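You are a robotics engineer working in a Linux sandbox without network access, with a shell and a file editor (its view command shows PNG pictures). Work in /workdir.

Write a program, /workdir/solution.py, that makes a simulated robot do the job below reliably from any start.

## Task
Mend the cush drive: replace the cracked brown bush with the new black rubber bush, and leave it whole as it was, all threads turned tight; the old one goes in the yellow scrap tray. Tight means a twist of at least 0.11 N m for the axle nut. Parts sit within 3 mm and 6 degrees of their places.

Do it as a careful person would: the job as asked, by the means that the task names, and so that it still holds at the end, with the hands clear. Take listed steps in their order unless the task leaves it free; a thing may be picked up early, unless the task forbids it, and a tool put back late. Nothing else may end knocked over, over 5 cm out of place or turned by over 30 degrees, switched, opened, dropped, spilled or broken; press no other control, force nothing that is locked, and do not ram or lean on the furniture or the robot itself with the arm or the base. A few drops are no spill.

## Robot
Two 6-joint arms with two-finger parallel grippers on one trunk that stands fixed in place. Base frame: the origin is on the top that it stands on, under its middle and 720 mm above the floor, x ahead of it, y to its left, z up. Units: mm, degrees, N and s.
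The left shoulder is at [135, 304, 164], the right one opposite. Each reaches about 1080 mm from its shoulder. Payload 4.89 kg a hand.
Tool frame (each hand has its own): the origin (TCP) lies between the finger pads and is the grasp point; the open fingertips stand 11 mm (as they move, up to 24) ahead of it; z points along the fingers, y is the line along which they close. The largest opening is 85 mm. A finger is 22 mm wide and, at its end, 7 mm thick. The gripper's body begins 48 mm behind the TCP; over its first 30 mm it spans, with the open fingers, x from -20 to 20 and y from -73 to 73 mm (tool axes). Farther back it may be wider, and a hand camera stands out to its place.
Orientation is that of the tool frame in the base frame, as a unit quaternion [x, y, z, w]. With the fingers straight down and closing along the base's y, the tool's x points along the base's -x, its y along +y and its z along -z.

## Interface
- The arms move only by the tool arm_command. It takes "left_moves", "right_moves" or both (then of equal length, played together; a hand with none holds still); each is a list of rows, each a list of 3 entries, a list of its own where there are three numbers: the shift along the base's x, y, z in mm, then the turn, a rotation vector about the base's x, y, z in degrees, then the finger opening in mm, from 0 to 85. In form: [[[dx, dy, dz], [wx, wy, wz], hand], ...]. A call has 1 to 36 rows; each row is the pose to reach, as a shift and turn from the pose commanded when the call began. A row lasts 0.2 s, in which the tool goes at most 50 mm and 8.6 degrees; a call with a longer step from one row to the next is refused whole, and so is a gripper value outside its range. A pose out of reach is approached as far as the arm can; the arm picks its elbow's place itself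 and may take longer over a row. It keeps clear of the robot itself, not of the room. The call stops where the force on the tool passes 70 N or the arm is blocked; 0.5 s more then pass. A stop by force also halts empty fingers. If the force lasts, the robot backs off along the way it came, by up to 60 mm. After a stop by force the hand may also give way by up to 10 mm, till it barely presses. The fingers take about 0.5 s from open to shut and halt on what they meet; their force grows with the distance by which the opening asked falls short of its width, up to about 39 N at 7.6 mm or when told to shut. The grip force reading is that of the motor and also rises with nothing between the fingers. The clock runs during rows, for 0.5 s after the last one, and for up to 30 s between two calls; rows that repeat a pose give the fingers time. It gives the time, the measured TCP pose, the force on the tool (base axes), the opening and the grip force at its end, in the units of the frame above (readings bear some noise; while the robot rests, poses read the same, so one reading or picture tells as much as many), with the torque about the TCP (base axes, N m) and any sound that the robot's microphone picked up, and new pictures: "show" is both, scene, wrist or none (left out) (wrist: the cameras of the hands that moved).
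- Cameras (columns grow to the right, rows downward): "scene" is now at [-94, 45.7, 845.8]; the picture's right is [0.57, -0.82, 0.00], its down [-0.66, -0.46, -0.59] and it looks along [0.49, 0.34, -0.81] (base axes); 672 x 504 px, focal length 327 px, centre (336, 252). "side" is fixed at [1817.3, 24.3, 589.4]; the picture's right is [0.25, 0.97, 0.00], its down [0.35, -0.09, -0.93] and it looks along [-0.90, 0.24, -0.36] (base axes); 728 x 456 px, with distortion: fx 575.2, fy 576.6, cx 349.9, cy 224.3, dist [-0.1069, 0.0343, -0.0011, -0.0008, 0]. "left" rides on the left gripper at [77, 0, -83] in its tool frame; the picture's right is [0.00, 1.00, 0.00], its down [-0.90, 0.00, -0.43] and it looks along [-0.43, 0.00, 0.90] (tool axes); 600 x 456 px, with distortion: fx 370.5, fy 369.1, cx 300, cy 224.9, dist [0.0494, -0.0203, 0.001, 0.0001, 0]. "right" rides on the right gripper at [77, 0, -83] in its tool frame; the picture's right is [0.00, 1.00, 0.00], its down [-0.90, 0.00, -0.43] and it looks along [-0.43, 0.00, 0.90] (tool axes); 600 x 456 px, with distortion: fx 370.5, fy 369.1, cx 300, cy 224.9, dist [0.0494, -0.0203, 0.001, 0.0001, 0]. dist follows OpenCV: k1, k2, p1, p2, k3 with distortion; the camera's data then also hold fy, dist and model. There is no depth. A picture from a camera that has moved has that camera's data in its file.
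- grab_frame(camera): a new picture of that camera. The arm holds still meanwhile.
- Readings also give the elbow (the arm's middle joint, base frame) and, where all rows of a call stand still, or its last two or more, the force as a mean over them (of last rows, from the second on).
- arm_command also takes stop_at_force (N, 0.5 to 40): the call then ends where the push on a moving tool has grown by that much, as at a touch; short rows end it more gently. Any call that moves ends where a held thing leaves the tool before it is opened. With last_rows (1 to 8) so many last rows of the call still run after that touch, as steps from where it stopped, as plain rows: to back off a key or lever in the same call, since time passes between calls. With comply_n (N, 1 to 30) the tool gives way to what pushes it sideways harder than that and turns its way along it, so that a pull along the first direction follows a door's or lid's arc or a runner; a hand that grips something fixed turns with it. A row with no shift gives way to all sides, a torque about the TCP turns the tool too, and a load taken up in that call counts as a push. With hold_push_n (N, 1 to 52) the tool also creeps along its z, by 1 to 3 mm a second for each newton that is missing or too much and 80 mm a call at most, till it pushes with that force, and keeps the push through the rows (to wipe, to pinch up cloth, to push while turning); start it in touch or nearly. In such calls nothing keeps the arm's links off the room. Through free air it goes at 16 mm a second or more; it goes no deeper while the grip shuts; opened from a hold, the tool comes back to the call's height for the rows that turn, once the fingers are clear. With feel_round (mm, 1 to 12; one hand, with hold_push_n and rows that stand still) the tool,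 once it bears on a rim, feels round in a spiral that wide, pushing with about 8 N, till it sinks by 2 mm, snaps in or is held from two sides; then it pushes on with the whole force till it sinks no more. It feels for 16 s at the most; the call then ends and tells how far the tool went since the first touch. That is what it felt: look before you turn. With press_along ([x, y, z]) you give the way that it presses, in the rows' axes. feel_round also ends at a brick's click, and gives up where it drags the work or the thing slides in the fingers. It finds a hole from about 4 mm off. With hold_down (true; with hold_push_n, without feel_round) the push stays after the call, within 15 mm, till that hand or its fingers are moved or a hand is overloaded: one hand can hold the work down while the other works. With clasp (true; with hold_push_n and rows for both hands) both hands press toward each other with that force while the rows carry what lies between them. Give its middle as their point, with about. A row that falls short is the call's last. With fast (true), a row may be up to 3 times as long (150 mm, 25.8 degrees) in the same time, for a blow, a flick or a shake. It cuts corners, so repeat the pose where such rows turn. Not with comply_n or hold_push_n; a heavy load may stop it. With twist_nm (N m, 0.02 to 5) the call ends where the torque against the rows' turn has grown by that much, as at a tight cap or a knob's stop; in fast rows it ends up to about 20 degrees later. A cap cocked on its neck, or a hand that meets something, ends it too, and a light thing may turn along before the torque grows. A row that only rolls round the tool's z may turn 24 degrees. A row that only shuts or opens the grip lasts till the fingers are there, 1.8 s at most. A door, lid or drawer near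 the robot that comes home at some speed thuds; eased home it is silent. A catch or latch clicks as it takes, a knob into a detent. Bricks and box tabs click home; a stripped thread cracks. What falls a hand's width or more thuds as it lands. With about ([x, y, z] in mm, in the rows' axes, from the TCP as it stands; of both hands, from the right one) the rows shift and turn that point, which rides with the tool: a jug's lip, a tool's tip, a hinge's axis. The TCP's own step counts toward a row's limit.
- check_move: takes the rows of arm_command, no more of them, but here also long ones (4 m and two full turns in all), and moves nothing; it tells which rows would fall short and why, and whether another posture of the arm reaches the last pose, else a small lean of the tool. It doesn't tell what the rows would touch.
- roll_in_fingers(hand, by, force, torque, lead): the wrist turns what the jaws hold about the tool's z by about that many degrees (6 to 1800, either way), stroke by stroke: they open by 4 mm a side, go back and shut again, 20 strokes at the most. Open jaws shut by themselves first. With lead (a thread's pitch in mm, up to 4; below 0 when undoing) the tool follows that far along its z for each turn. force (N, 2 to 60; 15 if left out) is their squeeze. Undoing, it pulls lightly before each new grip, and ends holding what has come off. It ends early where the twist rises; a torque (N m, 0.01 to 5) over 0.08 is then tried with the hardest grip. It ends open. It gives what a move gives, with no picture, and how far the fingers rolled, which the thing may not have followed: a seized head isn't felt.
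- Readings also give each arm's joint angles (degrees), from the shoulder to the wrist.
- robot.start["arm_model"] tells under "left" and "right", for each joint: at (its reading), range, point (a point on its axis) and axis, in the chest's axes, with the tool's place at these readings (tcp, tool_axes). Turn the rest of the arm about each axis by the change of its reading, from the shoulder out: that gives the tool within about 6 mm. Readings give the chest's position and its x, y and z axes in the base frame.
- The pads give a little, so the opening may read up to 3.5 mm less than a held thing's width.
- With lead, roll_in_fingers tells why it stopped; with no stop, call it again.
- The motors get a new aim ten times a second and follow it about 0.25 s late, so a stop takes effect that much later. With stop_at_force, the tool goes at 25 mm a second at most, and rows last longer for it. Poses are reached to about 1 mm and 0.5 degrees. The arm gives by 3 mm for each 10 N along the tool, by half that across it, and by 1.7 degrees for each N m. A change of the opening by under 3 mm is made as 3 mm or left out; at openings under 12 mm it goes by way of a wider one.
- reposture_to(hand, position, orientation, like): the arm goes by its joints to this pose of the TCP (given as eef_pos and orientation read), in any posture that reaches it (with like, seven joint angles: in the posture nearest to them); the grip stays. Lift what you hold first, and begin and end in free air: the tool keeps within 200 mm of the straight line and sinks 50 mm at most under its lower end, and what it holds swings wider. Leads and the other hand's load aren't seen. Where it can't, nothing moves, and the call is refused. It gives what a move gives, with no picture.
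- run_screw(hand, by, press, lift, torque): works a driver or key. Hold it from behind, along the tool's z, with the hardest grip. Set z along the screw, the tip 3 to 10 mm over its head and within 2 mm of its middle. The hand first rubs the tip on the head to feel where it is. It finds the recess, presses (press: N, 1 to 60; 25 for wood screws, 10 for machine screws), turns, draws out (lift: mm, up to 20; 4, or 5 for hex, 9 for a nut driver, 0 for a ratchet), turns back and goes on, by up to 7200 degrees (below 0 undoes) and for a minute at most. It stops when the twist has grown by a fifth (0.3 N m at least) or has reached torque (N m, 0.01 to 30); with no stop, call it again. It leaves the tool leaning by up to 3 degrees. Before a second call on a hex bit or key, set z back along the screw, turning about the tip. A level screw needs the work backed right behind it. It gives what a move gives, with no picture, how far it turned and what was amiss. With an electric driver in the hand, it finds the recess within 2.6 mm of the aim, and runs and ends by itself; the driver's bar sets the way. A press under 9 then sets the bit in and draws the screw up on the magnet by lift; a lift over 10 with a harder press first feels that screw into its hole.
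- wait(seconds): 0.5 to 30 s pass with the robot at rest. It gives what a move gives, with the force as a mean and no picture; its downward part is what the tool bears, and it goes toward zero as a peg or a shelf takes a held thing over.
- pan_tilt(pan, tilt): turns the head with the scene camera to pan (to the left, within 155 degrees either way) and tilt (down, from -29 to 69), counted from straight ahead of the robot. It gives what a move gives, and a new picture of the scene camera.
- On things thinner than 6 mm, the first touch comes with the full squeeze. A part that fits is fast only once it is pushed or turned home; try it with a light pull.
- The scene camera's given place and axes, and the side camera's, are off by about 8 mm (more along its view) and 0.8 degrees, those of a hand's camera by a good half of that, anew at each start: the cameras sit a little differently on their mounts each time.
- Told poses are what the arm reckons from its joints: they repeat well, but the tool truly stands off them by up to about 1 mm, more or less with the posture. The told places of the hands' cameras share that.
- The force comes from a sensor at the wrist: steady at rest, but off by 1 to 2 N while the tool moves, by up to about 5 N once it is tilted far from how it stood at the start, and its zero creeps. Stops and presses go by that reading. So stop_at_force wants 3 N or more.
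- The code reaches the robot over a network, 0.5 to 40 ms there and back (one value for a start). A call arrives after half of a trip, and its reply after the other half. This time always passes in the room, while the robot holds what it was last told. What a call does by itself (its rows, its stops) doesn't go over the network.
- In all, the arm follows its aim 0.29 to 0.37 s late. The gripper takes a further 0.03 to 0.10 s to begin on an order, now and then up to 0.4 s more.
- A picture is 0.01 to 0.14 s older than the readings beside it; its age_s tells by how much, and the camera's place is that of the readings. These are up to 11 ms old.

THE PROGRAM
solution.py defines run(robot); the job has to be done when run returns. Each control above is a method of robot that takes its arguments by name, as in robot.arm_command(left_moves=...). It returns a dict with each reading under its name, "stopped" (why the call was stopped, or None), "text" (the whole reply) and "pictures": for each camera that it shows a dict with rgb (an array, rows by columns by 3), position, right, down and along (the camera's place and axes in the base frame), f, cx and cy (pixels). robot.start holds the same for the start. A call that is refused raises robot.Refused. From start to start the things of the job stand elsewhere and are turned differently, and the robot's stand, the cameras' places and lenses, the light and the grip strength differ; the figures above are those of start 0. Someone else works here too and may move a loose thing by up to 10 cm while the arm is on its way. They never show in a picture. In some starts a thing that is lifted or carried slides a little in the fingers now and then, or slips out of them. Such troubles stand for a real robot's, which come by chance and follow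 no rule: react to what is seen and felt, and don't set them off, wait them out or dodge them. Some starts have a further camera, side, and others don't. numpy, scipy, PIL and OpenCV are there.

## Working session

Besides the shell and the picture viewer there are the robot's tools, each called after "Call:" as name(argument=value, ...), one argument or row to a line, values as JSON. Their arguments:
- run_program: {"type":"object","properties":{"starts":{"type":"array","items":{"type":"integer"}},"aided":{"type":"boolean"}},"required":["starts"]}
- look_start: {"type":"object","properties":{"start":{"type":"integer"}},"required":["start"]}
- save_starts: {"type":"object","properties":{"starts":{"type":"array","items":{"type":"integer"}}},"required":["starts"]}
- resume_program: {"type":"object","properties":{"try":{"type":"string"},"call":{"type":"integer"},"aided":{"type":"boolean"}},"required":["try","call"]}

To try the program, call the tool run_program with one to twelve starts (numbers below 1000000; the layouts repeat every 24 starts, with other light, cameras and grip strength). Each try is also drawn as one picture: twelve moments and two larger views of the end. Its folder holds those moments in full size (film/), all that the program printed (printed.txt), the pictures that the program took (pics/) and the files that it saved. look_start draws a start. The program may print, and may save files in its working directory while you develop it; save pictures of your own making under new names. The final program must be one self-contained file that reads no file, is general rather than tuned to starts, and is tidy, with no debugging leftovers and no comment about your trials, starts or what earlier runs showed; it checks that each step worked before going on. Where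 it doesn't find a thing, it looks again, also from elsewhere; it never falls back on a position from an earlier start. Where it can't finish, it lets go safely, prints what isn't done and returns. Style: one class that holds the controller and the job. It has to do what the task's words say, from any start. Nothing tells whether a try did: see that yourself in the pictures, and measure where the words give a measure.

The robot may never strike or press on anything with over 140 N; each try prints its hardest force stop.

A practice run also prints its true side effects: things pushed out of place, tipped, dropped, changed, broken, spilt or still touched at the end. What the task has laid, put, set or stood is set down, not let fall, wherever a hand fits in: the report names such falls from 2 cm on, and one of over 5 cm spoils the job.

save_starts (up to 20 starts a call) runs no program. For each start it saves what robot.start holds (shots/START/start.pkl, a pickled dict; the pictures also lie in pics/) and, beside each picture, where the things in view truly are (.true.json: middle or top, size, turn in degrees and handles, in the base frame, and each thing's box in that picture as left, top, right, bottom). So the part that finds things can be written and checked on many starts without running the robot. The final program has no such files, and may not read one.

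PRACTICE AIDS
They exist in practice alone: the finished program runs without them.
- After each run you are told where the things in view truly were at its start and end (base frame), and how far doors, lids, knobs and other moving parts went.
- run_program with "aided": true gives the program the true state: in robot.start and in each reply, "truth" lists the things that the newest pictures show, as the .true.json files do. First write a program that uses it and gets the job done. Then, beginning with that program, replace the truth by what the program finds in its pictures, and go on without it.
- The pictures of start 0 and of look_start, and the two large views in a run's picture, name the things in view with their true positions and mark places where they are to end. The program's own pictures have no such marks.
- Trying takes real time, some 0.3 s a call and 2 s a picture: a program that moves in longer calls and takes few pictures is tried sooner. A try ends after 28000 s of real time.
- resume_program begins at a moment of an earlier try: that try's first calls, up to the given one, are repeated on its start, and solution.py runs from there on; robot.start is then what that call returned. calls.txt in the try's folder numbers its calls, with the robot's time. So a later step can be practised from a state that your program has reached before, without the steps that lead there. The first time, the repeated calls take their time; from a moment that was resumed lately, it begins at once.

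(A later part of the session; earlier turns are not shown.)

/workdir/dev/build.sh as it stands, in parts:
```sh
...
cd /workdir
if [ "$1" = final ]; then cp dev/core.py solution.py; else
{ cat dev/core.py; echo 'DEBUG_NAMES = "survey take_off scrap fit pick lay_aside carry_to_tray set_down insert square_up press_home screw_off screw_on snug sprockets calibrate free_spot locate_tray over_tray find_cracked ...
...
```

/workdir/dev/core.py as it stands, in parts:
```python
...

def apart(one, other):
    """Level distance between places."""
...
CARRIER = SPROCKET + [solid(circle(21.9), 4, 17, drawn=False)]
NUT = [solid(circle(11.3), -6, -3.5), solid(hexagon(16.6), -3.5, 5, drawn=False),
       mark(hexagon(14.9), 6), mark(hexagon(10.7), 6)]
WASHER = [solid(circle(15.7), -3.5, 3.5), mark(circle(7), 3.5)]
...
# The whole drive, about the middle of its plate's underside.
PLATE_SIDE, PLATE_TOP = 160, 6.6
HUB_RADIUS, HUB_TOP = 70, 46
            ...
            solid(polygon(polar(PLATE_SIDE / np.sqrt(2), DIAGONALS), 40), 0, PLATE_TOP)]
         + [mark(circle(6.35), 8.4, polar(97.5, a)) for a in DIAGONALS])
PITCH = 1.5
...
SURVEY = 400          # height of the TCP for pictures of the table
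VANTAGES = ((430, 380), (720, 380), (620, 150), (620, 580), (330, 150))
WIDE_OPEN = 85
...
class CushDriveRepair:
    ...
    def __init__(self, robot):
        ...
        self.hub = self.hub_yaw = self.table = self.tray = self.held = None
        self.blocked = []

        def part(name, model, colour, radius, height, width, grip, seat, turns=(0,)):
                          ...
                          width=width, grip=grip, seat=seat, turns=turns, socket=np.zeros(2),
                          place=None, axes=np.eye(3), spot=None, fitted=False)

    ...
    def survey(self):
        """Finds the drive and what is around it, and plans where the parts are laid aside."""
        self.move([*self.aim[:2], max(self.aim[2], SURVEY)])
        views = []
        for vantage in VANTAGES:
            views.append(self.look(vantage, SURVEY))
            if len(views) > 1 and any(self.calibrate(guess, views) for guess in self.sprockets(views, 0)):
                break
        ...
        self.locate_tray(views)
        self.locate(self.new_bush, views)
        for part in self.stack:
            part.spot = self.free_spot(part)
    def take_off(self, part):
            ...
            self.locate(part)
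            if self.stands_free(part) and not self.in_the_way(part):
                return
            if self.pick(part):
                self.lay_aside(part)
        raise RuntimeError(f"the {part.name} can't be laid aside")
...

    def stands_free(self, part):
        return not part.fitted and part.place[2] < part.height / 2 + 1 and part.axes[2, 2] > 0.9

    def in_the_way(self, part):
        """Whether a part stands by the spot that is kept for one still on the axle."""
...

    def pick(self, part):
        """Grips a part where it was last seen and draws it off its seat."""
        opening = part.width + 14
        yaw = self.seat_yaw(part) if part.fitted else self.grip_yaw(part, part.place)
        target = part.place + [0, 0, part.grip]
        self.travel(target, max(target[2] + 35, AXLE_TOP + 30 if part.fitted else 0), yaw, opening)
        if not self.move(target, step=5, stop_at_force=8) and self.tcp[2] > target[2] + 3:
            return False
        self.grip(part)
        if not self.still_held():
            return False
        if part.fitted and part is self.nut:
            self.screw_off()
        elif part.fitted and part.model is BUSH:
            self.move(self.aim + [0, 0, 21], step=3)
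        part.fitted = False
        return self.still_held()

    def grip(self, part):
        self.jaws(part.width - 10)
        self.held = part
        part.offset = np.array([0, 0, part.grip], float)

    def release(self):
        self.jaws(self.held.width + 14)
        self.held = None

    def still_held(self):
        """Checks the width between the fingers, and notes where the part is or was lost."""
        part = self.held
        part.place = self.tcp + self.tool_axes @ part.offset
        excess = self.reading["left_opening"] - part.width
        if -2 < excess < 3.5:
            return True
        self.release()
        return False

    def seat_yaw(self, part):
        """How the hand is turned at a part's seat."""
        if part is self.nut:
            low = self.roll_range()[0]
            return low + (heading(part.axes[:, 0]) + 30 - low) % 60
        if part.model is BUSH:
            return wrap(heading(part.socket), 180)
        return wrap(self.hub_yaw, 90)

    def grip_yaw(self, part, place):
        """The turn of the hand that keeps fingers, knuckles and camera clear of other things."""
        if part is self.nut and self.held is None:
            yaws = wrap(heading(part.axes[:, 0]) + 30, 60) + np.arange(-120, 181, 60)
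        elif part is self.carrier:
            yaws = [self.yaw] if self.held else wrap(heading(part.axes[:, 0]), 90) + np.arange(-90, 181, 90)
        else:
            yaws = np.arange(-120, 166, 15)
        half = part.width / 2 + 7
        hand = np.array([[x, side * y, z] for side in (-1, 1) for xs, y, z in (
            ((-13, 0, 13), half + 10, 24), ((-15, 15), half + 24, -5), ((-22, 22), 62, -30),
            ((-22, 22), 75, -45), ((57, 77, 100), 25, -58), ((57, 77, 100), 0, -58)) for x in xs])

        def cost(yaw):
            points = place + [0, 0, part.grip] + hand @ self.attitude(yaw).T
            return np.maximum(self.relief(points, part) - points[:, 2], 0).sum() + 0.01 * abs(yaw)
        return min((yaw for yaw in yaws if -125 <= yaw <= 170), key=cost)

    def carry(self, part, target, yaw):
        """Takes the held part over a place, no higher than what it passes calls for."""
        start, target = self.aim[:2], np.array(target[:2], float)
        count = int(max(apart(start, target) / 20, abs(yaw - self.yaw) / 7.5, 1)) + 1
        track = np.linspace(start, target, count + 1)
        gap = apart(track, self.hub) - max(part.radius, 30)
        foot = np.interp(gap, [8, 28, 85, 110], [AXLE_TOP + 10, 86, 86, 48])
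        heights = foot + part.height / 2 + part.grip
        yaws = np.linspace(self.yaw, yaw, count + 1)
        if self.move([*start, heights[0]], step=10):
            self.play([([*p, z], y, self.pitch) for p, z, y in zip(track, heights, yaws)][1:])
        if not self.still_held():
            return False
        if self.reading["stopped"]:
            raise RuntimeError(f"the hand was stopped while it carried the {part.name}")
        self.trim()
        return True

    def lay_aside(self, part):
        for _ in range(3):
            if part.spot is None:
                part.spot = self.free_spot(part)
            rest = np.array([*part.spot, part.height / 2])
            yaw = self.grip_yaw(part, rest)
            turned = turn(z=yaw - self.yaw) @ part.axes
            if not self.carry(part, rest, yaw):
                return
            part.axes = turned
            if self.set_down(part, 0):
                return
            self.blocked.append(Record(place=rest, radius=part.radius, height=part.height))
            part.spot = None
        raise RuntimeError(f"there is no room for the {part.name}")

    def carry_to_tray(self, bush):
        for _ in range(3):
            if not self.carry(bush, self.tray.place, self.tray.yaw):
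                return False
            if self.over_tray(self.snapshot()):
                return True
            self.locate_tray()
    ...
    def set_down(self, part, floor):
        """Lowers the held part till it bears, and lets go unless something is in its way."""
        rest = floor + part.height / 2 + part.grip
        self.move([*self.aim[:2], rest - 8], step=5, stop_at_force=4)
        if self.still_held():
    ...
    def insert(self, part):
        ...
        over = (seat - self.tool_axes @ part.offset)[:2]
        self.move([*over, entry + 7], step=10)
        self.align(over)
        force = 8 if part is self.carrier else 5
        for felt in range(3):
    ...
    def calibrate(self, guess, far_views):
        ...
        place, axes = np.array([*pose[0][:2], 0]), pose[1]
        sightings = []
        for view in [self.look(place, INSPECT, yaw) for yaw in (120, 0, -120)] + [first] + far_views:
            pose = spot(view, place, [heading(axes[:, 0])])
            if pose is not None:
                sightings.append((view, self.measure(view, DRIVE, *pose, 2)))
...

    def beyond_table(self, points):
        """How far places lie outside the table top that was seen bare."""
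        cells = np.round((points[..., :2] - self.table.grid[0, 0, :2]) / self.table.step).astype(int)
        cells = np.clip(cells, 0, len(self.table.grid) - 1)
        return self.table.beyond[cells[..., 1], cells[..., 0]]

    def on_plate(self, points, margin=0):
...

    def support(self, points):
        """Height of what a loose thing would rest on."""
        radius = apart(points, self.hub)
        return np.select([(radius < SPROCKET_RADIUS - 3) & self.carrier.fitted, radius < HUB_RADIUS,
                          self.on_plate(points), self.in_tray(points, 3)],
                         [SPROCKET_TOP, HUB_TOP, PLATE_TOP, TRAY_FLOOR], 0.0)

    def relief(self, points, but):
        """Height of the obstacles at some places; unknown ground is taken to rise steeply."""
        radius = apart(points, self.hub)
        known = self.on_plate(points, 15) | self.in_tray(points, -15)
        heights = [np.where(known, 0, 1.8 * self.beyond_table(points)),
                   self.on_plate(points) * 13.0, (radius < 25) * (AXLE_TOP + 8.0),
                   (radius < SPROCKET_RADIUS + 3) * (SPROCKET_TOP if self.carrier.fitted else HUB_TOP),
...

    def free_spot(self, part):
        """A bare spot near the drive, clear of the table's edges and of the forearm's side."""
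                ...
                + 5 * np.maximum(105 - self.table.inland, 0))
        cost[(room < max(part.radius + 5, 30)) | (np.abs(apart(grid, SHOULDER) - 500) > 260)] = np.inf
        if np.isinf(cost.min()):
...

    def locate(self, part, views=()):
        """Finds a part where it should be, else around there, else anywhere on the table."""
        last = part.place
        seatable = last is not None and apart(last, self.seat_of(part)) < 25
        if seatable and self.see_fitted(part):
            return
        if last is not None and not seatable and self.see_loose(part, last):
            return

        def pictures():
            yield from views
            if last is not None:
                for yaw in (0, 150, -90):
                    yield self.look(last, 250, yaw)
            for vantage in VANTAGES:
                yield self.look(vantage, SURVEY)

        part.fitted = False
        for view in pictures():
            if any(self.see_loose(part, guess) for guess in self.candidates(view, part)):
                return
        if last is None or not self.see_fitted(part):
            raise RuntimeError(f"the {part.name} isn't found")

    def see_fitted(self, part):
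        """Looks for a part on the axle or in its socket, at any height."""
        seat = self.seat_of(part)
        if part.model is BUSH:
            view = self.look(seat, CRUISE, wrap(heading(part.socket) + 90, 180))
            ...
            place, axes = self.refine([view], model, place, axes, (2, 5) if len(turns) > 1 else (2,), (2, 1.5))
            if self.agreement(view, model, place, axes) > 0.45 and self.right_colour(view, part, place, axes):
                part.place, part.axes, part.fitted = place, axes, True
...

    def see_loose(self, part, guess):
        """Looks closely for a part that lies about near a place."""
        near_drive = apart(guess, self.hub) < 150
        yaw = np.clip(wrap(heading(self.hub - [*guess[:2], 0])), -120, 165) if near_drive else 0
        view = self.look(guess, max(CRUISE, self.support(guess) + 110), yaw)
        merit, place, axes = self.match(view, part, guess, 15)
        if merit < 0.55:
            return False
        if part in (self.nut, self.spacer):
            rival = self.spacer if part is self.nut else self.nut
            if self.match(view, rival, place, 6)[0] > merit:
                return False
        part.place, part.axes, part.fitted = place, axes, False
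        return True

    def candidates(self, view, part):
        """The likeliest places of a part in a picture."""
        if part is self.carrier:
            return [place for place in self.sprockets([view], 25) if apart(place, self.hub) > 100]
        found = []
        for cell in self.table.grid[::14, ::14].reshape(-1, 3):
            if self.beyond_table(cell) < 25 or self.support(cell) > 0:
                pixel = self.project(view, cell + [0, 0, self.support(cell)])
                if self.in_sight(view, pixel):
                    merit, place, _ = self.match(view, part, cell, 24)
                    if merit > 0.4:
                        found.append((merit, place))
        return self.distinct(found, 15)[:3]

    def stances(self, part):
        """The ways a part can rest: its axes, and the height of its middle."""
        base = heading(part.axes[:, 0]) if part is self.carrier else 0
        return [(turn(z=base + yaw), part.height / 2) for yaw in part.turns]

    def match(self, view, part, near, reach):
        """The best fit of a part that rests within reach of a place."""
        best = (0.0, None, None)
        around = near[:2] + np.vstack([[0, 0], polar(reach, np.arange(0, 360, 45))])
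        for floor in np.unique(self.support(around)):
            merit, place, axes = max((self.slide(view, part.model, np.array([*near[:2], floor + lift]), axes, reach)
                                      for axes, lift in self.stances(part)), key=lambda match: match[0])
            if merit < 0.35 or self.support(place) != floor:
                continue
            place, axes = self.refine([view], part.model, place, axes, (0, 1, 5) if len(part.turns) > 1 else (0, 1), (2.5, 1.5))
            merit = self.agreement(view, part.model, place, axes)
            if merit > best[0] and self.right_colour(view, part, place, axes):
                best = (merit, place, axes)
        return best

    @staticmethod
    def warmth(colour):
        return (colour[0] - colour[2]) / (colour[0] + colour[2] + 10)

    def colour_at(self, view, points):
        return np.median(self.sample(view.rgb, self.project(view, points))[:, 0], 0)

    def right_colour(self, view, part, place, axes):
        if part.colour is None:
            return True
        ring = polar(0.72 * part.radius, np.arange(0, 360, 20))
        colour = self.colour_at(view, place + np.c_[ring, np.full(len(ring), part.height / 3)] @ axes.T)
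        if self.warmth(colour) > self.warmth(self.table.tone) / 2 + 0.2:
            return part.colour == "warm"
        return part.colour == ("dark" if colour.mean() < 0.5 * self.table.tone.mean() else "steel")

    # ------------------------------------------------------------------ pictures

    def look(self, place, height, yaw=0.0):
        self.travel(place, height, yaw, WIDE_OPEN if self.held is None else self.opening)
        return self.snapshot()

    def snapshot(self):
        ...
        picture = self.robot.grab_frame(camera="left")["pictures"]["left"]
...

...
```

```bash
cd /workdir; cp dev/core.py dev/core_v1.py; python3 - <<'E'
s=open('dev/core.py').read()
def rep(a,b,n=1):
    global s
    assert s.count(a)>=1,a
    s=s.replace(a,b)
def method(name,new):
    """replace a whole method"""
    global s
    i=s.index('    def %s('%name)
    import re
    m=re.search(r'\n\n(    def |    @|    # ---|\ndef )',s[i:])
    s=s[:i]+new.strip('\n')+s[i+m.start():] if new else s[:i]+s[i+m.start()+2:]

rep('''def apart(one, other):''','''def tilt(axes):
    return np.degrees(np.arccos(np.clip(axes[2, 2], -1, 1)))


def apart(one, other):''')
rep('''NUT = [solid(circle(11.3), -6, -3.5), solid(hexagon(16.6), -3.5, 5, drawn=False),
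       mark(hexagon(14.9), 6), mark(hexagon(10.7), 6)]''','''NUT = [solid(circle(11.3), -6, -3.5), solid(hexagon(16.6), -3.5, 5, drawn=False),
       mark(hexagon(14.9), 6), mark(hexagon(10.7), 6), mark(hexagon(10.7), -6.2)]''')
rep('''PLATE_SIDE, PLATE_TOP = 160, 6.6''','''PLATE_SIDE, PLATE_TOP, BOLT_CIRCLE = 160, 6.6, 97.5''')
rep('polar(97.5, a)','polar(BOLT_CIRCLE, a)')
rep('''VANTAGES = ((430, 380), (720, 380), (620, 150), (620, 580), (330, 150))''',
'''VANTAGES = (((430, 380), 0), ((720, 380), 0), ((800, 380), 160), ((560, 330), 160), ((620, 380), 80))
LEAN, LEAN_YAW = 65, -70    # the hand's attitude that stands a toppled part up''')
rep('"steel"','None')
rep('''        self.move([*self.aim[:2], max(self.aim[2], SURVEY)])
        views = []
        for vantage in VANTAGES:
            views.append(self.look(vantage, SURVEY))
''','''        self.clear_right_hand()
        self.move([*self.aim[:2], max(self.aim[2], SURVEY)])
        views = []
        for vantage, yaw in VANTAGES:
            views.append(self.look(vantage, SURVEY, yaw))
''')
rep('''            for vantage in VANTAGES:
                yield self.look(vantage, SURVEY)
''','''            for vantage, yaw in VANTAGES:
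                yield self.look(vantage, SURVEY, yaw)
''')
rep('''        self.locate(self.new_bush, views)
''','''        self.locate(self.new_bush, views + self.close_views)
''')
rep('''        self.blocked = []
''','''        self.blocked, self.close_views = [], []
''')
rep('''        sightings = []
        for view in [self.look(place, INSPECT, yaw) for yaw in (120, 0, -120)] + [first] + far_views:
''','''        sightings = []
        self.close_views = [self.look(place, INSPECT, yaw) for yaw in (120, 0, -120)]
        for view in self.close_views + [first] + far_views:
''')
rep('''place=None, axes=np.eye(3), spot=None, fitted=False)''','''place=None, axes=np.eye(3), spot=None, fitted=False,
                          offset=None, hang=None, askew=False)''')
method('stands_free','''
    def stands_free(self, part):
        return not part.fitted and part.place[2] < part.height / 2 + 1 and tilt(part.axes) < 1
''')
method('pick','''
    def pick(self, part):
        """Grips a part where it was last seen and draws it off its seat."""
        part.askew = tilt(part.axes) > 1
        yaw = self.seat_yaw(part) if part.fitted else self.grip_yaw(part, part.place)
        target = part.place + [0, 0, part.grip]
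        if part.askew and part is not self.carrier:
            target[2] = max(part.place[2] - 6, self.support(part.place) + 1.5) + self.fingertips(part.width)
        self.travel(target, max(target[2] + 35, AXLE_TOP + 30 if apart(target, self.hub) < 100 else 0),
                    yaw, self.open_for(part))
        if not self.move(target, step=5, stop_at_force=8) and self.tcp[2] > target[2] + 4:
            return False
        self.held = part
        part.offset = np.array([0, 0, self.aim[2] - part.place[2]])
        part.hang = self.tool_axes.T @ part.axes
        self.jaws(0 if part.askew else part.width - 10)
        if not self.still_held():
            return False
        if part.fitted and part is self.nut:
            self.screw_off()
        elif part.fitted and part.model is BUSH:
            self.move(self.aim + [0, 0, 21], step=3)
        part.fitted = False
        return self.still_held()

    @staticmethod
    def open_for(part):
        return max(part.width, part.askew * 24) + 14
''')
method('grip','')
method('release','''
    def release(self):
        self.jaws(self.open_for(self.held))
        self.held = None
''')
method('still_held','''
    def still_held(self):
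        """Checks the width between the fingers, and notes where the part is or was lost."""
        part, width = self.held, self.reading["left_opening"]
        part.place, part.axes = self.tcp + self.tool_axes @ part.offset, self.tool_axes @ part.hang
        if 5 < width < self.open_for(part) - 5 if part.askew else -2 < width - part.width < 3.5:
            return True
        self.release()
        return False

    @staticmethod
    def depth(part, axes):
        """How far a part's lowest point lies under its middle."""
        return part.height / 2 * abs(axes[2, 2]) + min(part.radius, 40) * np.hypot(*axes[:2, 2])

    def drop(self, part):
        """How far the held part reaches under the TCP."""
        return self.depth(part, part.axes) - (self.tool_axes @ part.offset)[2]
''')
method('grip_yaw','''
    def grip_yaw(self, part, place):
        """The turn of the hand that keeps fingers, knuckles and camera clear of other things."""
        yaws, dislikes = np.arange(-120, 166, 15), 0
        if part is self.carrier:
            yaws = [self.yaw] if self.held else heading(part.axes[:, 0]) + np.arange(0, 360, 90)
        elif 1 < tilt(part.axes) < 160 and self.held:
            yaws, dislikes = self.yaw + 180 - heading(part.axes[:, 2]) + np.array([0, 45, -45]), 0
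        elif 1 < tilt(part.axes) < 160:
            yaws, dislikes = heading(part.axes[:, 2]) + np.array([180, 0, 90, -90]), [0, 3, 12, 12]
        elif part is self.nut and not self.held:
            yaws = heading(part.axes[:, 0]) + np.arange(30, 390, 60)
        yaws = wrap(np.array(yaws) - 20) + 20
        half = self.open_for(part) / 2
        hand = np.array([[x, side * y, z] for side in (-1, 1) for xs, y, z in (
            ((-13, 0, 13), half + 10, 24), ((-15, 15), half + 24, -5), ((-22, 22), 62, -30),
            ((-22, 22), 75, -45), ((57, 77, 100), 25, -58), ((57, 77, 100), 0, -58)) for x in xs])
        hands = [place + [0, 0, part.grip] + hand @ self.attitude(yaw).T for yaw in yaws]
        clashes = [np.maximum(self.relief(points, part) - points[:, 2], 0).sum() for points in hands]
        return yaws[np.argmin(np.add(clashes, dislikes) + 0.01 * np.abs(yaws) + 1e6 * (np.abs(yaws - 10) > 158))]
''')
method('carry','''
    def carry(self, part, target, yaw):
        """Takes the held part over a place, no higher than what it passes calls for."""
        track = self.track(part, self.aim[:2], np.array(target[:2], float))
        radius = apart(track, self.hub)
        if part.model is BUSH:
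            foot = np.interp(radius, [90, 115], [64, 48])
        else:
            foot = np.interp(radius - max(part.radius, 30), [8, 28, 82, 100], [AXLE_TOP + 10, 82, 82, 48])
        way = np.c_[track, foot + self.drop(part)]
        yaws = np.linspace(self.yaw, yaw, int(abs(yaw - self.yaw) / 15) + 2)[1:]
        if radius[0] > radius[-1]:
            poses = [(way[0], y, 0) for y in yaws] + [(place, yaw, 0) for place in way[1:]]
        else:
            poses = [(place, self.yaw, 0) for place in way[1:]] + [(way[-1], y, 0) for y in yaws]
        arrived = self.move(way[0], pitch=0, step=10) and self.play(poses)
        if not self.still_held():
            return False
        if not arrived or apart(self.tcp, target) > 8:
            raise RuntimeError(f"the hand doesn't get the {part.name} where it is to go")
        self.trim()
        return True

    def track(self, part, start, end):
        """A straight track; a bush, which rolls far if it topples, goes round the hub instead."""
        def line(*corners):
            return np.vstack([np.linspace(a, b, int(apart(a, b) / 20) + 1, endpoint=False)
                              for a, b in zip(corners, corners[1:])] + [end])
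        if part.model is not BUSH or apart(line(start, end), self.hub).min() > 90:
            return line(start, end)
        first, last = [(heading(place - self.hub[:2]) - 90) % 360 + 90 for place in (start, end)]
        bearings = np.linspace(first, last, int(abs(last - first) / 10) + 2)
        return line(start, *self.hub[:2] + polar(115, bearings), end)
''')
method('lay_aside','''
    def lay_aside(self, part):
        for _ in range(3):
            leaned = turn(y=LEAN) @ turn(z=-self.yaw) @ part.axes
            rights = self.toppling(part, leaned) < self.toppling(part, part.axes) - 25
            if part.spot is None or self.relief(np.array([part.spot]), part)[0] > 0:
                part.spot = self.free_spot(part)
            rest = np.array([*(self.free_spot(part, leaning=True) if rights else part.spot), part.height / 2])
            if not self.carry(part, rest, LEAN_YAW if rights else self.grip_yaw(part, rest)):
                return
            if rights:
                self.move(self.aim, pitch=LEAN)
            if not self.still_held() or self.set_down(part, 0):
                return
            self.blocked.append(Record(place=rest, radius=part.radius))
            part.spot = None
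        raise RuntimeError(f"there is no room for the {part.name}")

    def toppling(self, part, axes):
        """How far a part is from standing; only the nut and the carrier have a top and a bottom."""
        return tilt(axes) if len(part.turns) > 1 else min(tilt(axes), 180 - tilt(axes))
''')
rep('''        rest = floor + part.height / 2 + part.grip
''','''        rest = floor + self.drop(part)
''')
rep('''        self.move([*over, entry + 7], step=10)
        self.align(over)
''','''        self.move([*over, entry + 10], step=10)
''')
method('align','')
rep('''    def beyond_table(self, points):
        """How far places lie outside the table top that was seen bare."""
        cells = np.round((points[..., :2] - self.table.grid[0, 0, :2]) / self.table.step).astype(int)
        cells = np.clip(cells, 0, len(self.table.grid) - 1)
        return self.table.beyond[cells[..., 1], cells[..., 0]]
''','''    def unknown(self, points):
        """How far places lie outside the bare table top, the drive and the tray."""
        cells = np.round((points[..., :2] - self.table.grid[0, 0, :2]) / self.table.step).astype(int)
        cells = np.clip(cells, 0, len(self.table.grid) - 1)
        known = self.on_plate(points, 15) | self.in_tray(points, -15)
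        return np.where(known, 0, self.table.beyond[cells[..., 1], cells[..., 0]])

    def headroom(self, places):
        """The TCP's height at which the hand passes whatever may stand on unknown ground."""
        if self.tray is None:
            return 0
        around = np.asarray(places)[..., None, :2] + polar(100, np.arange(0, 360, 30))
        return min(3 * self.unknown(around).max() - 30, 300)
''')
method('support','''
    def support(self, points):
        """Height of what a loose thing would rest on."""
        carrier = self.carrier.place
        return np.select([apart(points, carrier) < SPROCKET_RADIUS - 3, apart(points, self.hub) < HUB_RADIUS,
                          self.on_plate(points), self.in_tray(points, 3)],
                         [carrier[2] + 6.7, HUB_TOP, PLATE_TOP, TRAY_FLOOR], 0.0)
''')
rep('''    def relief(self, points, but):''','''    def relief(self, points, but, slope=1.8):''')
rep('''        known = self.on_plate(points, 15) | self.in_tray(points, -15)
        heights = [np.where(known, 0, 1.8 * self.beyond_table(points)),
                   self.on_plate''','''        heights = [slope * self.unknown(points), self.on_plate''')
rep('''    def free_spot(self, part):''','''    def free_spot(self, part, leaning=False):''')
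rep('''        cost[(room < max(''','''        if leaning:
            for along, underside in ((40, 10), (80, 10), (120, 15), (160, 30), (220, 50), (280, 50)):
                for across in (-70, -35, 0, 35, 70):
                    under = grid + turn(z=LEAN_YAW) @ [along, across, 0]
                    cost += 50 * np.maximum(self.relief(under, part, 0) - underside, 0)
        cost[(room < max(''')
method('locate','''
    def locate(self, part, views=()):
        """Finds a part where it should be, else around there, else anywhere on the table."""
        last = part.place
        if last is not None and last[2] > 30 and apart(last, self.seat_of(part)) < 70 and self.see_fitted(part):
            return
        part.fitted = False
        if last is not None and self.see_loose(part, last):
            return

        def pictures():
            yield from views
            if last is not None:
                for yaw in (0, 150, -90):
                    yield self.look(last, max(250, self.headroom(last)), yaw)
            for vantage, yaw in VANTAGES:
                yield self.look(vantage, SURVEY, yaw)

        tried = []
        for view in pictures():
            for guess in self.candidates(self.without_others(view, part), part):
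                if all(apart(guess, other) > 6 for other in tried):
                    tried.append(guess)
                    if self.see_loose(part, guess):
                        return
        if last is None or not self.see_fitted(part):
            raise RuntimeError(f"the {part.name} isn't found")
''')
method('see_loose','''
    def see_loose(self, part, guess):
        """Looks closely for a part near a place; from two sides unless it plainly stands there."""
        yaw = np.clip(heading(self.hub - guess), -150, 165) if apart(guess, self.hub) < 150 else 0
        height = max(CRUISE, self.rest_height(part, guess) + 110, self.headroom(guess))
        first = self.without_others(self.look(guess, height, yaw), part)
        merit, place, axes = self.match(first, part, guess, 15)
        if merit < 0.45:
            return False
        if merit < 0.72 or tilt(axes) > 1 or self.rest_height(part, place) > TRAY_FLOOR:
            second = self.without_others(self.look(place, height, yaw + (70 if yaw < 60 else -70)), part)
            merit, place, axes = self.match_both([first, second], part, place)
            if merit < 0.5:
                return False
        part.place, part.axes = place, axes
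        return True

    def rest_height(self, part, points):
        return np.zeros(np.shape(points)[:-1]) if part is self.carrier else self.support(points)

    def without_others(self, view, part):
        """A picture without the edges of the known things that a part could be mistaken for."""
        def ring(middle, radius, yaw, height):
            return [np.array([*middle[:2] + polar(radius, yaw + angle), height]) for angle in DIAGONALS]

        drums = [(bolt, 7, 1) for bolt in ring(self.hub, BOLT_CIRCLE, self.hub_yaw, 8)]
        drums += [(self.hub + [0, 0, AXLE_TOP - 25], 7, 25)]
        drums += [(other.place, other.radius, other.height / 2) for other in self.parts
                  if other is not part and other is not self.carrier and other.place is not None]
        if part is not self.carrier:
            place, yaw = self.carrier.place, heading(self.carrier.axes[:, 0])
            drums += [(stud, 7.5, 3) for stud in ring(place, PIN_CIRCLE, yaw, place[2] + 9.5)]
            drums += [(place + [0, 0, 16], 17, 1)]
        if not self.carrier.fitted:
            drums += [(bush, 13, 5) for bush in ring(self.hub, PIN_CIRCLE, self.hub_yaw, HUB_TOP + 5)
                      if apart(bush, self.seat_of(self.old_bush)) > 10]
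        keep = np.ones(view.rgb.shape[:2], np.uint8)
        for middle, radius, half in drums:
            rim = np.c_[polar(radius + 1, np.arange(0, 720, 30)), np.repeat([-half, half], 12)]
            cv2.fillConvexPoly(keep, cv2.convexHull(np.round(self.project(view, middle + rim)).astype(np.int32)), 0)
        return Record(**{**vars(view), "field": view.field * keep[..., None], "tensor": view.tensor * keep[..., None]})
''')
method('candidates','''
    def candidates(self, view, part):
        """The likeliest places of a part in a picture."""
        if part is self.carrier:
            return self.sprockets([view], 25)
        found = []
        for cell in self.table.grid[::14, ::14].reshape(-1, 3):
            if self.unknown(cell) < 25 and self.in_sight(view, self.project(view, cell + [0, 0, self.support(cell)])):
                merit, place, _ = self.match(view, part, cell, 24)
                if merit > 0.45 and self.unknown(place) < 15:
                    found.append((merit, place))
        return self.distinct(found, 15)[:3]
''')
method('stances','''
    def stances(self, part):
        """The ways a part may rest; it stands upright unless it has been handled."""
        if part is self.carrier:
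            return [turn(z=heading(part.axes[:, 0]) + yaw) for yaw in part.turns]
        stances = [turn(z=yaw) for yaw in part.turns]
        if part.hang is not None:
            slants = ((30, 45), (110, 20), (180, 180)) if part is self.nut else ((35, 45), (90, 20))
            stances += [turn(z=yaw) @ turn(y=slant) for slant, step in slants for yaw in range(0, 360, step)]
        return stances
''')
method('match','''
    def match(self, view, part, near, reach):
        """The best fit of a part that rests within reach of a place."""
        best = (0.0, None, None)
        around = near[:2] + np.vstack([[0, 0], polar(reach, np.arange(0, 360, 45))])
        for floor in np.unique(self.rest_height(part, around)):
            fits = [self.slide(view, part.model, np.array([*near[:2], floor + self.depth(part, axes)]), axes, reach)
                    for axes in self.stances(part)]
            for group in ([fit for fit in fits if tilt(fit[2]) < 1], [fit for fit in fits if tilt(fit[2]) > 1]):
                merit, place, axes = max(group, key=lambda fit: fit[0], default=best)
                if not group or merit < 0.35:
                    continue
                upright = tilt(axes) < 1
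                free = (0, 1, 5)[:2 + (len(part.turns) > 1)] if upright else (0, 1, 3, 4, 5)
                place, axes = self.refine([view], part.model, place, axes, free, (2.5, 1.5))
                merit = self.agreement(view, part.model, place, axes) - (0 if upright else 0.08)
                if self.rest_height(part, place) != floor:
                    merit -= 0.05
                if merit > best[0] and self.right_colour(view, part, place, axes):
                    best = (merit, place, axes)
        return best

    def match_both(self, views, part, place):
        """The pose along the first picture's line of sight that fits two pictures best."""
        eye = self.camera(views[0])[0]
        line = place + np.arange(-30, 31, 2.0)[:, None] * (eye - place) / (eye - place)[2]
        fits = []
        for axes in self.stances(part):
            merit, middle, _ = self.slide(views[0], part.model, place, axes, 4)
            fits.append((merit, middle - place, axes))
        poses = []
        for _, shift, axes in sorted(fits, key=lambda fit: -fit[0])[:6]:
            middle = max(line + shift, key=lambda point: self.agreement(views[1], part.model, point, axes))
            poses.append(self.refine(views, part.model, middle, axes, range(6), (3, 2, 1.5)))
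        merit, place, axes = max(((min(self.agreement(view, part.model, *pose) for view in views), *pose)
                                  for pose in poses), key=lambda fit: fit[0])
        if self.toppling(part, axes) < tilt(axes):
            axes = axes @ turn(x=180)
        if tilt(axes) < 10:
            axes = turn(z=heading(axes[:, 0]))
            standing = self.rest_height(part, place) + part.height / 2
            place[2] = standing if abs(place[2] - standing) < 2.5 else place[2]
        return merit, place, axes
''')
method('right_colour','''
    def right_colour(self, view, part, place, axes):
        ring = polar(0.72 * part.radius, np.arange(0, 360, 20))
        colour = self.colour_at(view, place + np.c_[ring, np.full(len(ring), part.height / 3)] @ axes.T)
        warm = self.warmth(colour) > self.warmth(self.table.tone) / 2 + 0.2
        dark = not warm and colour.mean() < 0.5 * self.table.tone.mean()
        return {"warm": warm, "dark": dark, None: True}[part.colour]
''')
rep('''        level = max(self.aim[2], height, CRUISE)
''','''        level = max(self.aim[2], height, CRUISE, self.headroom(np.linspace(self.aim[:2], place[:2], 12)))
''')
rep('''    def jaws(self, opening):''','''    def clear_right_hand(self):
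        """Takes the idle hand out of the working one's way."""
        shift = min(-130 - self.reading["right_eef_pos"][1], 0)
        rows = [[[0, y, 0], [0, 0, 0], WIDE_OPEN] for y in np.linspace(0, shift, int(-shift / 30) + 2)[1:]]
        self.reading = self.robot.arm_command(right_moves=rows)

    def jaws(self, opening):''')
open('dev/core.py','w').write(s)
E
cat > dev/t3.py <<'E'
from off import *
import re,sys
def state(run,tag,part_name):
    log=open(f'runs/{run}/log.txt').read()
    j=job(int(run.split('start')[1])); m=re.search(r'calibrate True \(\[([\d.]+), ([\d.]+), 0.0\],([-\d.]+)\)',log)
    j.hub=np.array([float(m[1]),float(m[2]),0]); j.hub_yaw=float(m[3])
    v=load(j,f'runs/{run}/{tag:02d}_*'); j.mount=v.mount
    vs=[load(j,f'runs/{run}/0{i}_*') for i in (1,2)]
    for p in j.stack: p.place,p.axes,p.fitted=j.seat_of(p),np.eye(3),True
    j.map_table(vs); j.locate_tray(vs)
    seen={}
    for i in range(1,tag+1):
        for t in pickle.load(open(glob.glob(f'runs/{run}/{i:02d}_*')[0],'rb'))['truth'] or []:
            if 'centre' in t and not('black' in t['name'] and t['centre'][2]==44): seen[t['name']]=t
    names={'axle nut':j.nut,'thick axle washer':j.washer,'wheel spacer':j.spacer,'sprocket carrier':j.carrier,'cracked brown bush':j.old_bush,'black rubber bush':j.new_bush}
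    j.old_bush.socket=j.new_bush.socket=np.array([28.3,-28.3])
    for n,p in names.items():
        if n in seen: p.place=np.array(seen[n]['centre']); p.tt=seen[n]['tilt']; p.fitted=apart(p.place,j.hub)<2
    part=getattr(j,part_name); part.hang=np.eye(3)
    return j,v,part
if __name__=='__main__':
  for run,tags,name in [('015_start14',(30,31),'nut'),('015_start15',(10,),'nut'),('015_start16',(10,),'nut'),('015_start8',(25,),'old_bush'),('015_start17',(22,),'old_bush'),('015_start21',(10,),'nut'),('015_start20',(25,),'old_bush'),('015_start21',(29,),'new_bush')]:
    for tag in tags:
        j,v,part=state(run,tag,name); v=j.without_others(v,part); t=time.time(); out=[]
        d=j.distinct; j.distinct=lambda f,sp:(out.extend(sorted(f,key=lambda e:-e[0])),d(f,sp))[1]
        c=j.candidates(v,part)
        print(run,tag,name,'true',part.place,part.tt,'z%.0f'%v.tcp[2],[(np.round(p).astype(int).tolist(),round(float(max(m for m,q in out if q is p)),2)) for p in c],'%.0fs'%(time.time()-t))
E
python3 dev/t3.py
```

```text
015_start14 30 nut true [756. 366.  76.] 110 z250 [([1024, 196, 13], 0.89), ([930, 503, 13], 0.88), ([851, 365, 13], 0.73)] 14s
015_start14 31 nut true [756. 366.  76.] 110 z176 [([742, 456, 79], 0.77), ([650, 593, 11], 0.7), ([612, 194, 13], 0.65)] 12s
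015_start15 10 nut true [740. 353.  76.] 110 z250 [([968, 501, 13], 0.89), ([828, 604, 13], 0.85), ([852, 398, 13], 0.79)] 13s
015_start16 10 nut true [674. 351.  76.] 20 z250 [([879, 482, 13], 0.89), ([935, 424, 13], 0.76), ([672, 374, 79], 0.71)] 13s
015_start8 25 old_bush true [725. 346.  53.] 43 z250 [([928, 336, 17], 0.49), ([877, 339, 17], 0.46), ([973, 438, 13], 0.45)] 10s
015_start17 22 old_bush true [880. 366.  17.] 90 z241 [([870, 403, 17], 0.57), ([881, 365, 17], 0.57), ([966, 435, 13], 0.5)] 8s
015_start21 10 nut true [787. 338.  11.] 31 z250 [([1020, 469, 13], 0.89), ([859, 354, 13], 0.85), ([859, 384, 13], 0.8)] 12s
015_start20 25 old_bush true [694. 258.  12.] 0 z250 [([697, 260, 13], 0.58), ([905, 335, 13], 0.47), ([972, 437, 13], 0.46)] 10s
015_start21 29 new_bush true [607. 449.  12.] 0 z155 [([630, 320, 20], 0.53), ([630, 440, 20], 0.51), ([627, 338, 20], 0.47)] 10s
```

```bash
cd /workdir; cat > dev/t4.py <<'E'
from t3 import *
ims=[]
for run,tags,name in [('015_start14',(29,30),'nut'),('015_start15',(9,10),'nut'),('015_start16',(9,),'nut'),('015_start21',(9,),'nut'),('015_start8',(24,25),'old_bush'),('015_start17',(21,22),'old_bush')]:
    for tag in tags:
        j,v,part=state(run,tag,name); w=j.without_others(v,part)
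        m,p,a=j.match(w,part,part.place,6)
        print(run,tag,part.place,part.tt,'z%.0f'%v.tcp[2],round(m,2),None if p is None else (np.round(p,1),round(tilt(a))))
        c=j.project(v,part.place); half=30; z=4
        M=np.array([[z,0,(half-c[0])*z],[0,z,(half-c[1])*z]])
        im=cv2.warpAffine(v.rgb[:,:,::-1].copy(),M,(2*half*z,)*2,flags=cv2.INTER_CUBIC); im=(255*(im.clip(0,255)/255.)**.7).astype(np.uint8); im2=im.copy()
        if p is not None:
            for q in j.edges(v,part.model,p,a)[1]: cv2.circle(im2,tuple(np.round((M@[*q,1])*4).astype(int)),4,(0,0,255),-1,cv2.LINE_AA,2)
        ims.append(np.vstack([im,im2]))
cv2.imwrite('tmp/a.png',np.vstack([np.hstack(ims[:5]),np.hstack(ims[5:])]))
E
python3 dev/t4.py
```

```text
015_start14 29 [756. 366.  76.] 110 z175 0.64 (array([757.3, 365.2,  79. ]), 108)
015_start14 30 [756. 366.  76.] 110 z250 0.21 (array([759.4, 360.6,  79. ]), 112)
015_start15 9 [740. 353.  76.] 110 z175 0.0 None
015_start15 10 [740. 353.  76.] 110 z250 0.3 (array([741.5, 348.2,  79. ]), 108)
015_start16 9 [674. 351.  76.] 20 z175 0.32 (array([675.9, 354.3,  71.7]), 0)
015_start21 9 [787. 338.  11.] 31 z145 0.62 (array([788. , 335.3,  11.2]), 23)
015_start8 24 [725. 346.  53.] 43 z145 0.38 (array([733.3, 345.1,  59. ]), 90)
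015_start8 25 [725. 346.  53.] 43 z250 0.49 (array([725.4, 346.9,  63.3]), 34)
015_start17 21 [880. 366.  17.] 90 z145 0.59 (array([880.5, 365.1,  17. ]), 91)
015_start17 22 [880. 366.  17.] 90 z241 0.57 (array([881. , 364.6,  17. ]), 90)
```

View /workdir/tmp/a.png

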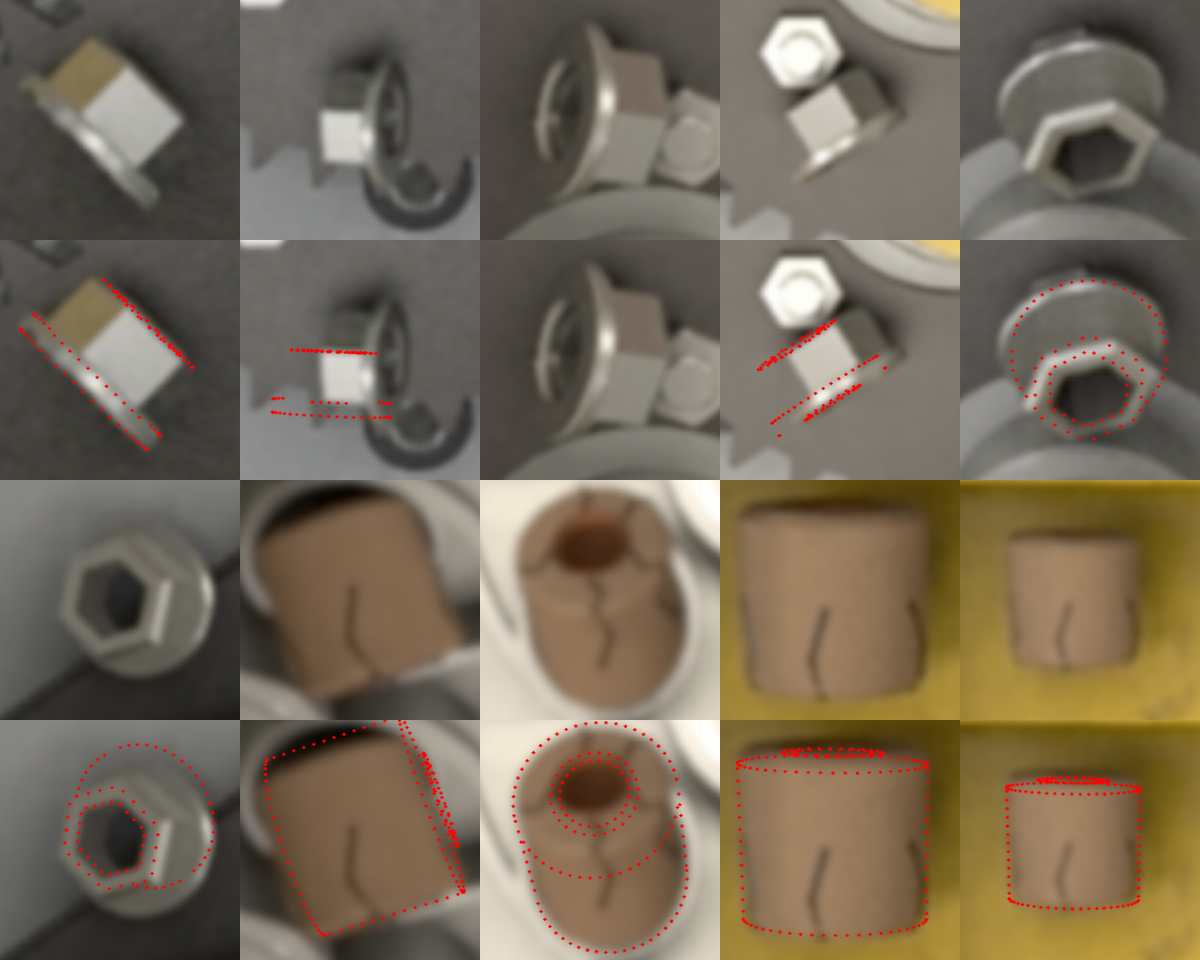

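```bash
cd /workdir; cat > dev/ed.py <<'E'
import re
class Ed:
    def __init__(s, f='dev/core.py'): s.f=f; s.s=open(f).read()
    def rep(s,a,b):
        assert a in s.s, a
        s.s=s.s.replace(a,b)
    def method(s,name,new):
        i=s.s.index('    def %s('%name)
        m=re.search(r'\n\n(    def |    @|    # ---|\ndef )',s.s[i:])
        s.s=s.s[:i]+new.strip('\n')+s.s[i+m.start():] if new else s.s[:i]+s.s[i+m.start()+2:]
    def save(s): open(s.f,'w').write(s.s)
E
python3 - <<'E'
import sys; sys.path.insert(0,'dev')
from ed import Ed
e=Ed()
e.rep('''def solid(outline, low, high, at=(0, 0), drawn=True):
    """An outline raised between two heights; one that isn't drawn only hides what is behind it."""
    return Record(outline=outline, low=low, high=high, at=np.array(at, float), drawn=drawn)
''','''def solid(outline, low, high, at=(0, 0), drawn=True, ribs=()):
    """An outline raised between two heights. One that isn't drawn shows only its upright ribs."""
    return Record(outline=outline, low=low, high=high, at=np.array(at, float), drawn=drawn, ribs=ribs)
''')
e.rep('s.at, s.drawn)','s.at, s.drawn, s.ribs)')
e.rep('''NUT = [solid(circle(11.3), -6, -3.5), solid(hexagon(16.6), -3.5, 5, drawn=False),
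       mark(hexagon(14.9), 6), mark(hexagon(10.7), 6), mark(hexagon(10.7), -6.2)]''','''NUT = [solid(circle(11.3), -6, -3.5), mark(circle(6), -6.2),
       solid(hexagon(16.6), -3.5, 5, drawn=False, ribs=polar(9.6, np.arange(30, 390, 60))),
       solid(hexagon(14.9), 5.8, 6), mark(hexagon(10.7), 6)]''')
i=e.s.index("        for body in (body for body in model if body.drawn):"); k=e.s.index("        points, directions = np.vstack(points), np.vstack(directions)")
e.s=e.s[:i]+'''        for body in model:
            xy, along = body.outline[0] + body.at, body.outline[1]
            thickness, distance = body.high - body.low, np.linalg.norm(eye - [*body.at, body.high])
            facing = (eye[0] - xy[:, 0]) * along[:, 1] - (eye[1] - xy[:, 1]) * along[:, 0]
            ribs = list(body.ribs)
            if body.drawn and (thickness > 0.1 or abs(eye[2] - body.high) > 0.3 * distance):
                distinct = facing * thickness > 0.008 * distance ** 2
                near_face, far_face = (body.high, body.low) if eye[2] > body.low else (body.low, body.high)
                rims = [(far_face, facing > 0), (near_face, distinct | (facing <= 0))]
                if abs(eye[2] - near_face) < 0.15 * distance:
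                    rims[1] = (near_face, distinct)
                for z, keep in rims:
                    points.append(np.c_[xy[keep], np.full(keep.sum(), z)])
                    directions.append(np.c_[along[keep], np.zeros(keep.sum())])
                if thickness > 5:
                    ribs += list(xy[(facing > 0) != np.roll(facing > 0, -1)])
            for rib in ribs:
                count = int(thickness * apart(eye, rib) / distance / 1.2)
                z = body.low + thickness * (np.arange(count) + 0.5) / max(count, 1)
                points.append(np.c_[np.tile(rib, (count, 1)), z])
                directions.append(np.tile([0, 0, 1.0], (count, 1)))
'''+e.s[k:]
e.rep('''        normals = along[:, ::-1] * [1, -1] / (np.linalg.norm(along, axis=1)[:, None] + 1e-9)
        seen = self.in_sight(view, pixels)
        return points[seen], pixels[seen], normals[seen], min(1.0, seen.mean() / 0.6)
''','''        lengths = np.linalg.norm(along, axis=1) + 1e-9
        normals = along[:, ::-1] * [1, -1] / lengths[:, None]
        seen = self.in_sight(view, pixels)
        kept = seen & ((lengths > 0.35 * lengths.max()) | (directions[:, 2] > 0))
        return points[kept], pixels[kept], normals[kept], min(1.0, seen.mean() / 0.6)
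''')
e.method('doubled','''
    def pattern(normals):
        """Edge directions as doubled angles, weighted so that mere parallel lines don't match."""
        x, y = normals.T
        doubled = np.c_[x * x - y * y, 2 * x * y]
        weights = doubled - doubled.mean(0)
        return weights / max((weights * doubled).sum(), 0.5 * len(normals))
''')
e.rep('''(self.sample(view.field, pixels)[:, 0] * self.doubled(normals)).sum(1).mean()''','''(self.sample(view.field, pixels)[:, 0] * self.pattern(normals)).sum()''')
e.rep('self.doubled(normals) / len(points)','self.pattern(normals)')
e.rep('''            slants = ((30, 45), (110, 20), (180, 180)) if part is self.nut else ((35, 45), (90, 20))
            stances += [turn(z=yaw) @ turn(y=slant) for slant, step in slants for yaw in range(0, 360, step)]
''','''            slants = [(35, 45, 0), (65, 30, 0), (90, 20, 0)]
            if part is self.nut:
                slants = [(27, 45, 0), (27, 45, 30), (110, 15, 0), (180, 90, 0)]
            stances += [turn(z=yaw) @ turn(y=slant) @ turn(z=spin)
                        for slant, step, spin in slants for yaw in range(0, 360, step)]
''')
e.save()
E
python3 dev/t4.py; python3 dev/t3.py
```

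```text
015_start14 29 [756. 366.  76.] 110 z175 0.57 (array([757.1, 366.2,  79. ]), 115)
015_start14 30 [756. 366.  76.] 110 z250 0.43 (array([754.7, 366.2,  79. ]), 110)
015_start15 9 [740. 353.  76.] 110 z175 0.0 None
015_start15 10 [740. 353.  76.] 110 z250 0.44 (array([740.7, 352.8,  79. ]), 118)
015_start16 9 [674. 351.  76.] 20 z175 0.37 (array([674. , 351.8,  76.5]), 22)
015_start21 9 [787. 338.  11.] 31 z145 0.54 (array([787.6, 338.6,   6. ]), 0)
015_start8 24 [725. 346.  53.] 43 z145 0.43 (array([733.2, 344.1,  59. ]), 90)
015_start8 25 [725. 346.  53.] 43 z250 0.48 (array([725.4, 347. ,  63.3]), 34)
015_start17 21 [880. 366.  17.] 90 z145 0.49 (array([881., 365.,  17.]), 85)
015_start17 22 [880. 366.  17.] 90 z241 0.55 (array([880. , 364.6,  17. ]), 95)
015_start14 30 nut true [756. 366.  76.] 110 z250 [] 22s
015_start14 31 nut true [756. 366.  76.] 110 z176 [([757, 366, 79], 0.69)] 16s
015_start15 10 nut true [740. 353.  76.] 110 z250 [] 20s
015_start16 10 nut true [674. 351.  76.] 20 z250 [] 21s
015_start8 25 old_bush true [725. 346.  53.] 43 z250 [([728, 347, 63], 0.49)] 15s
015_start17 22 old_bush true [880. 366.  17.] 90 z241 [([879, 365, 17], 0.56)] 12s
015_start21 10 nut true [787. 338.  11.] 31 z250 [([787, 337, 11], 0.53)] 18s
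015_start20 25 old_bush true [694. 258.  12.] 0 z250 [] 14s
015_start21 29 new_bush true [607. 449.  12.] 0 z155 [] 14s
```

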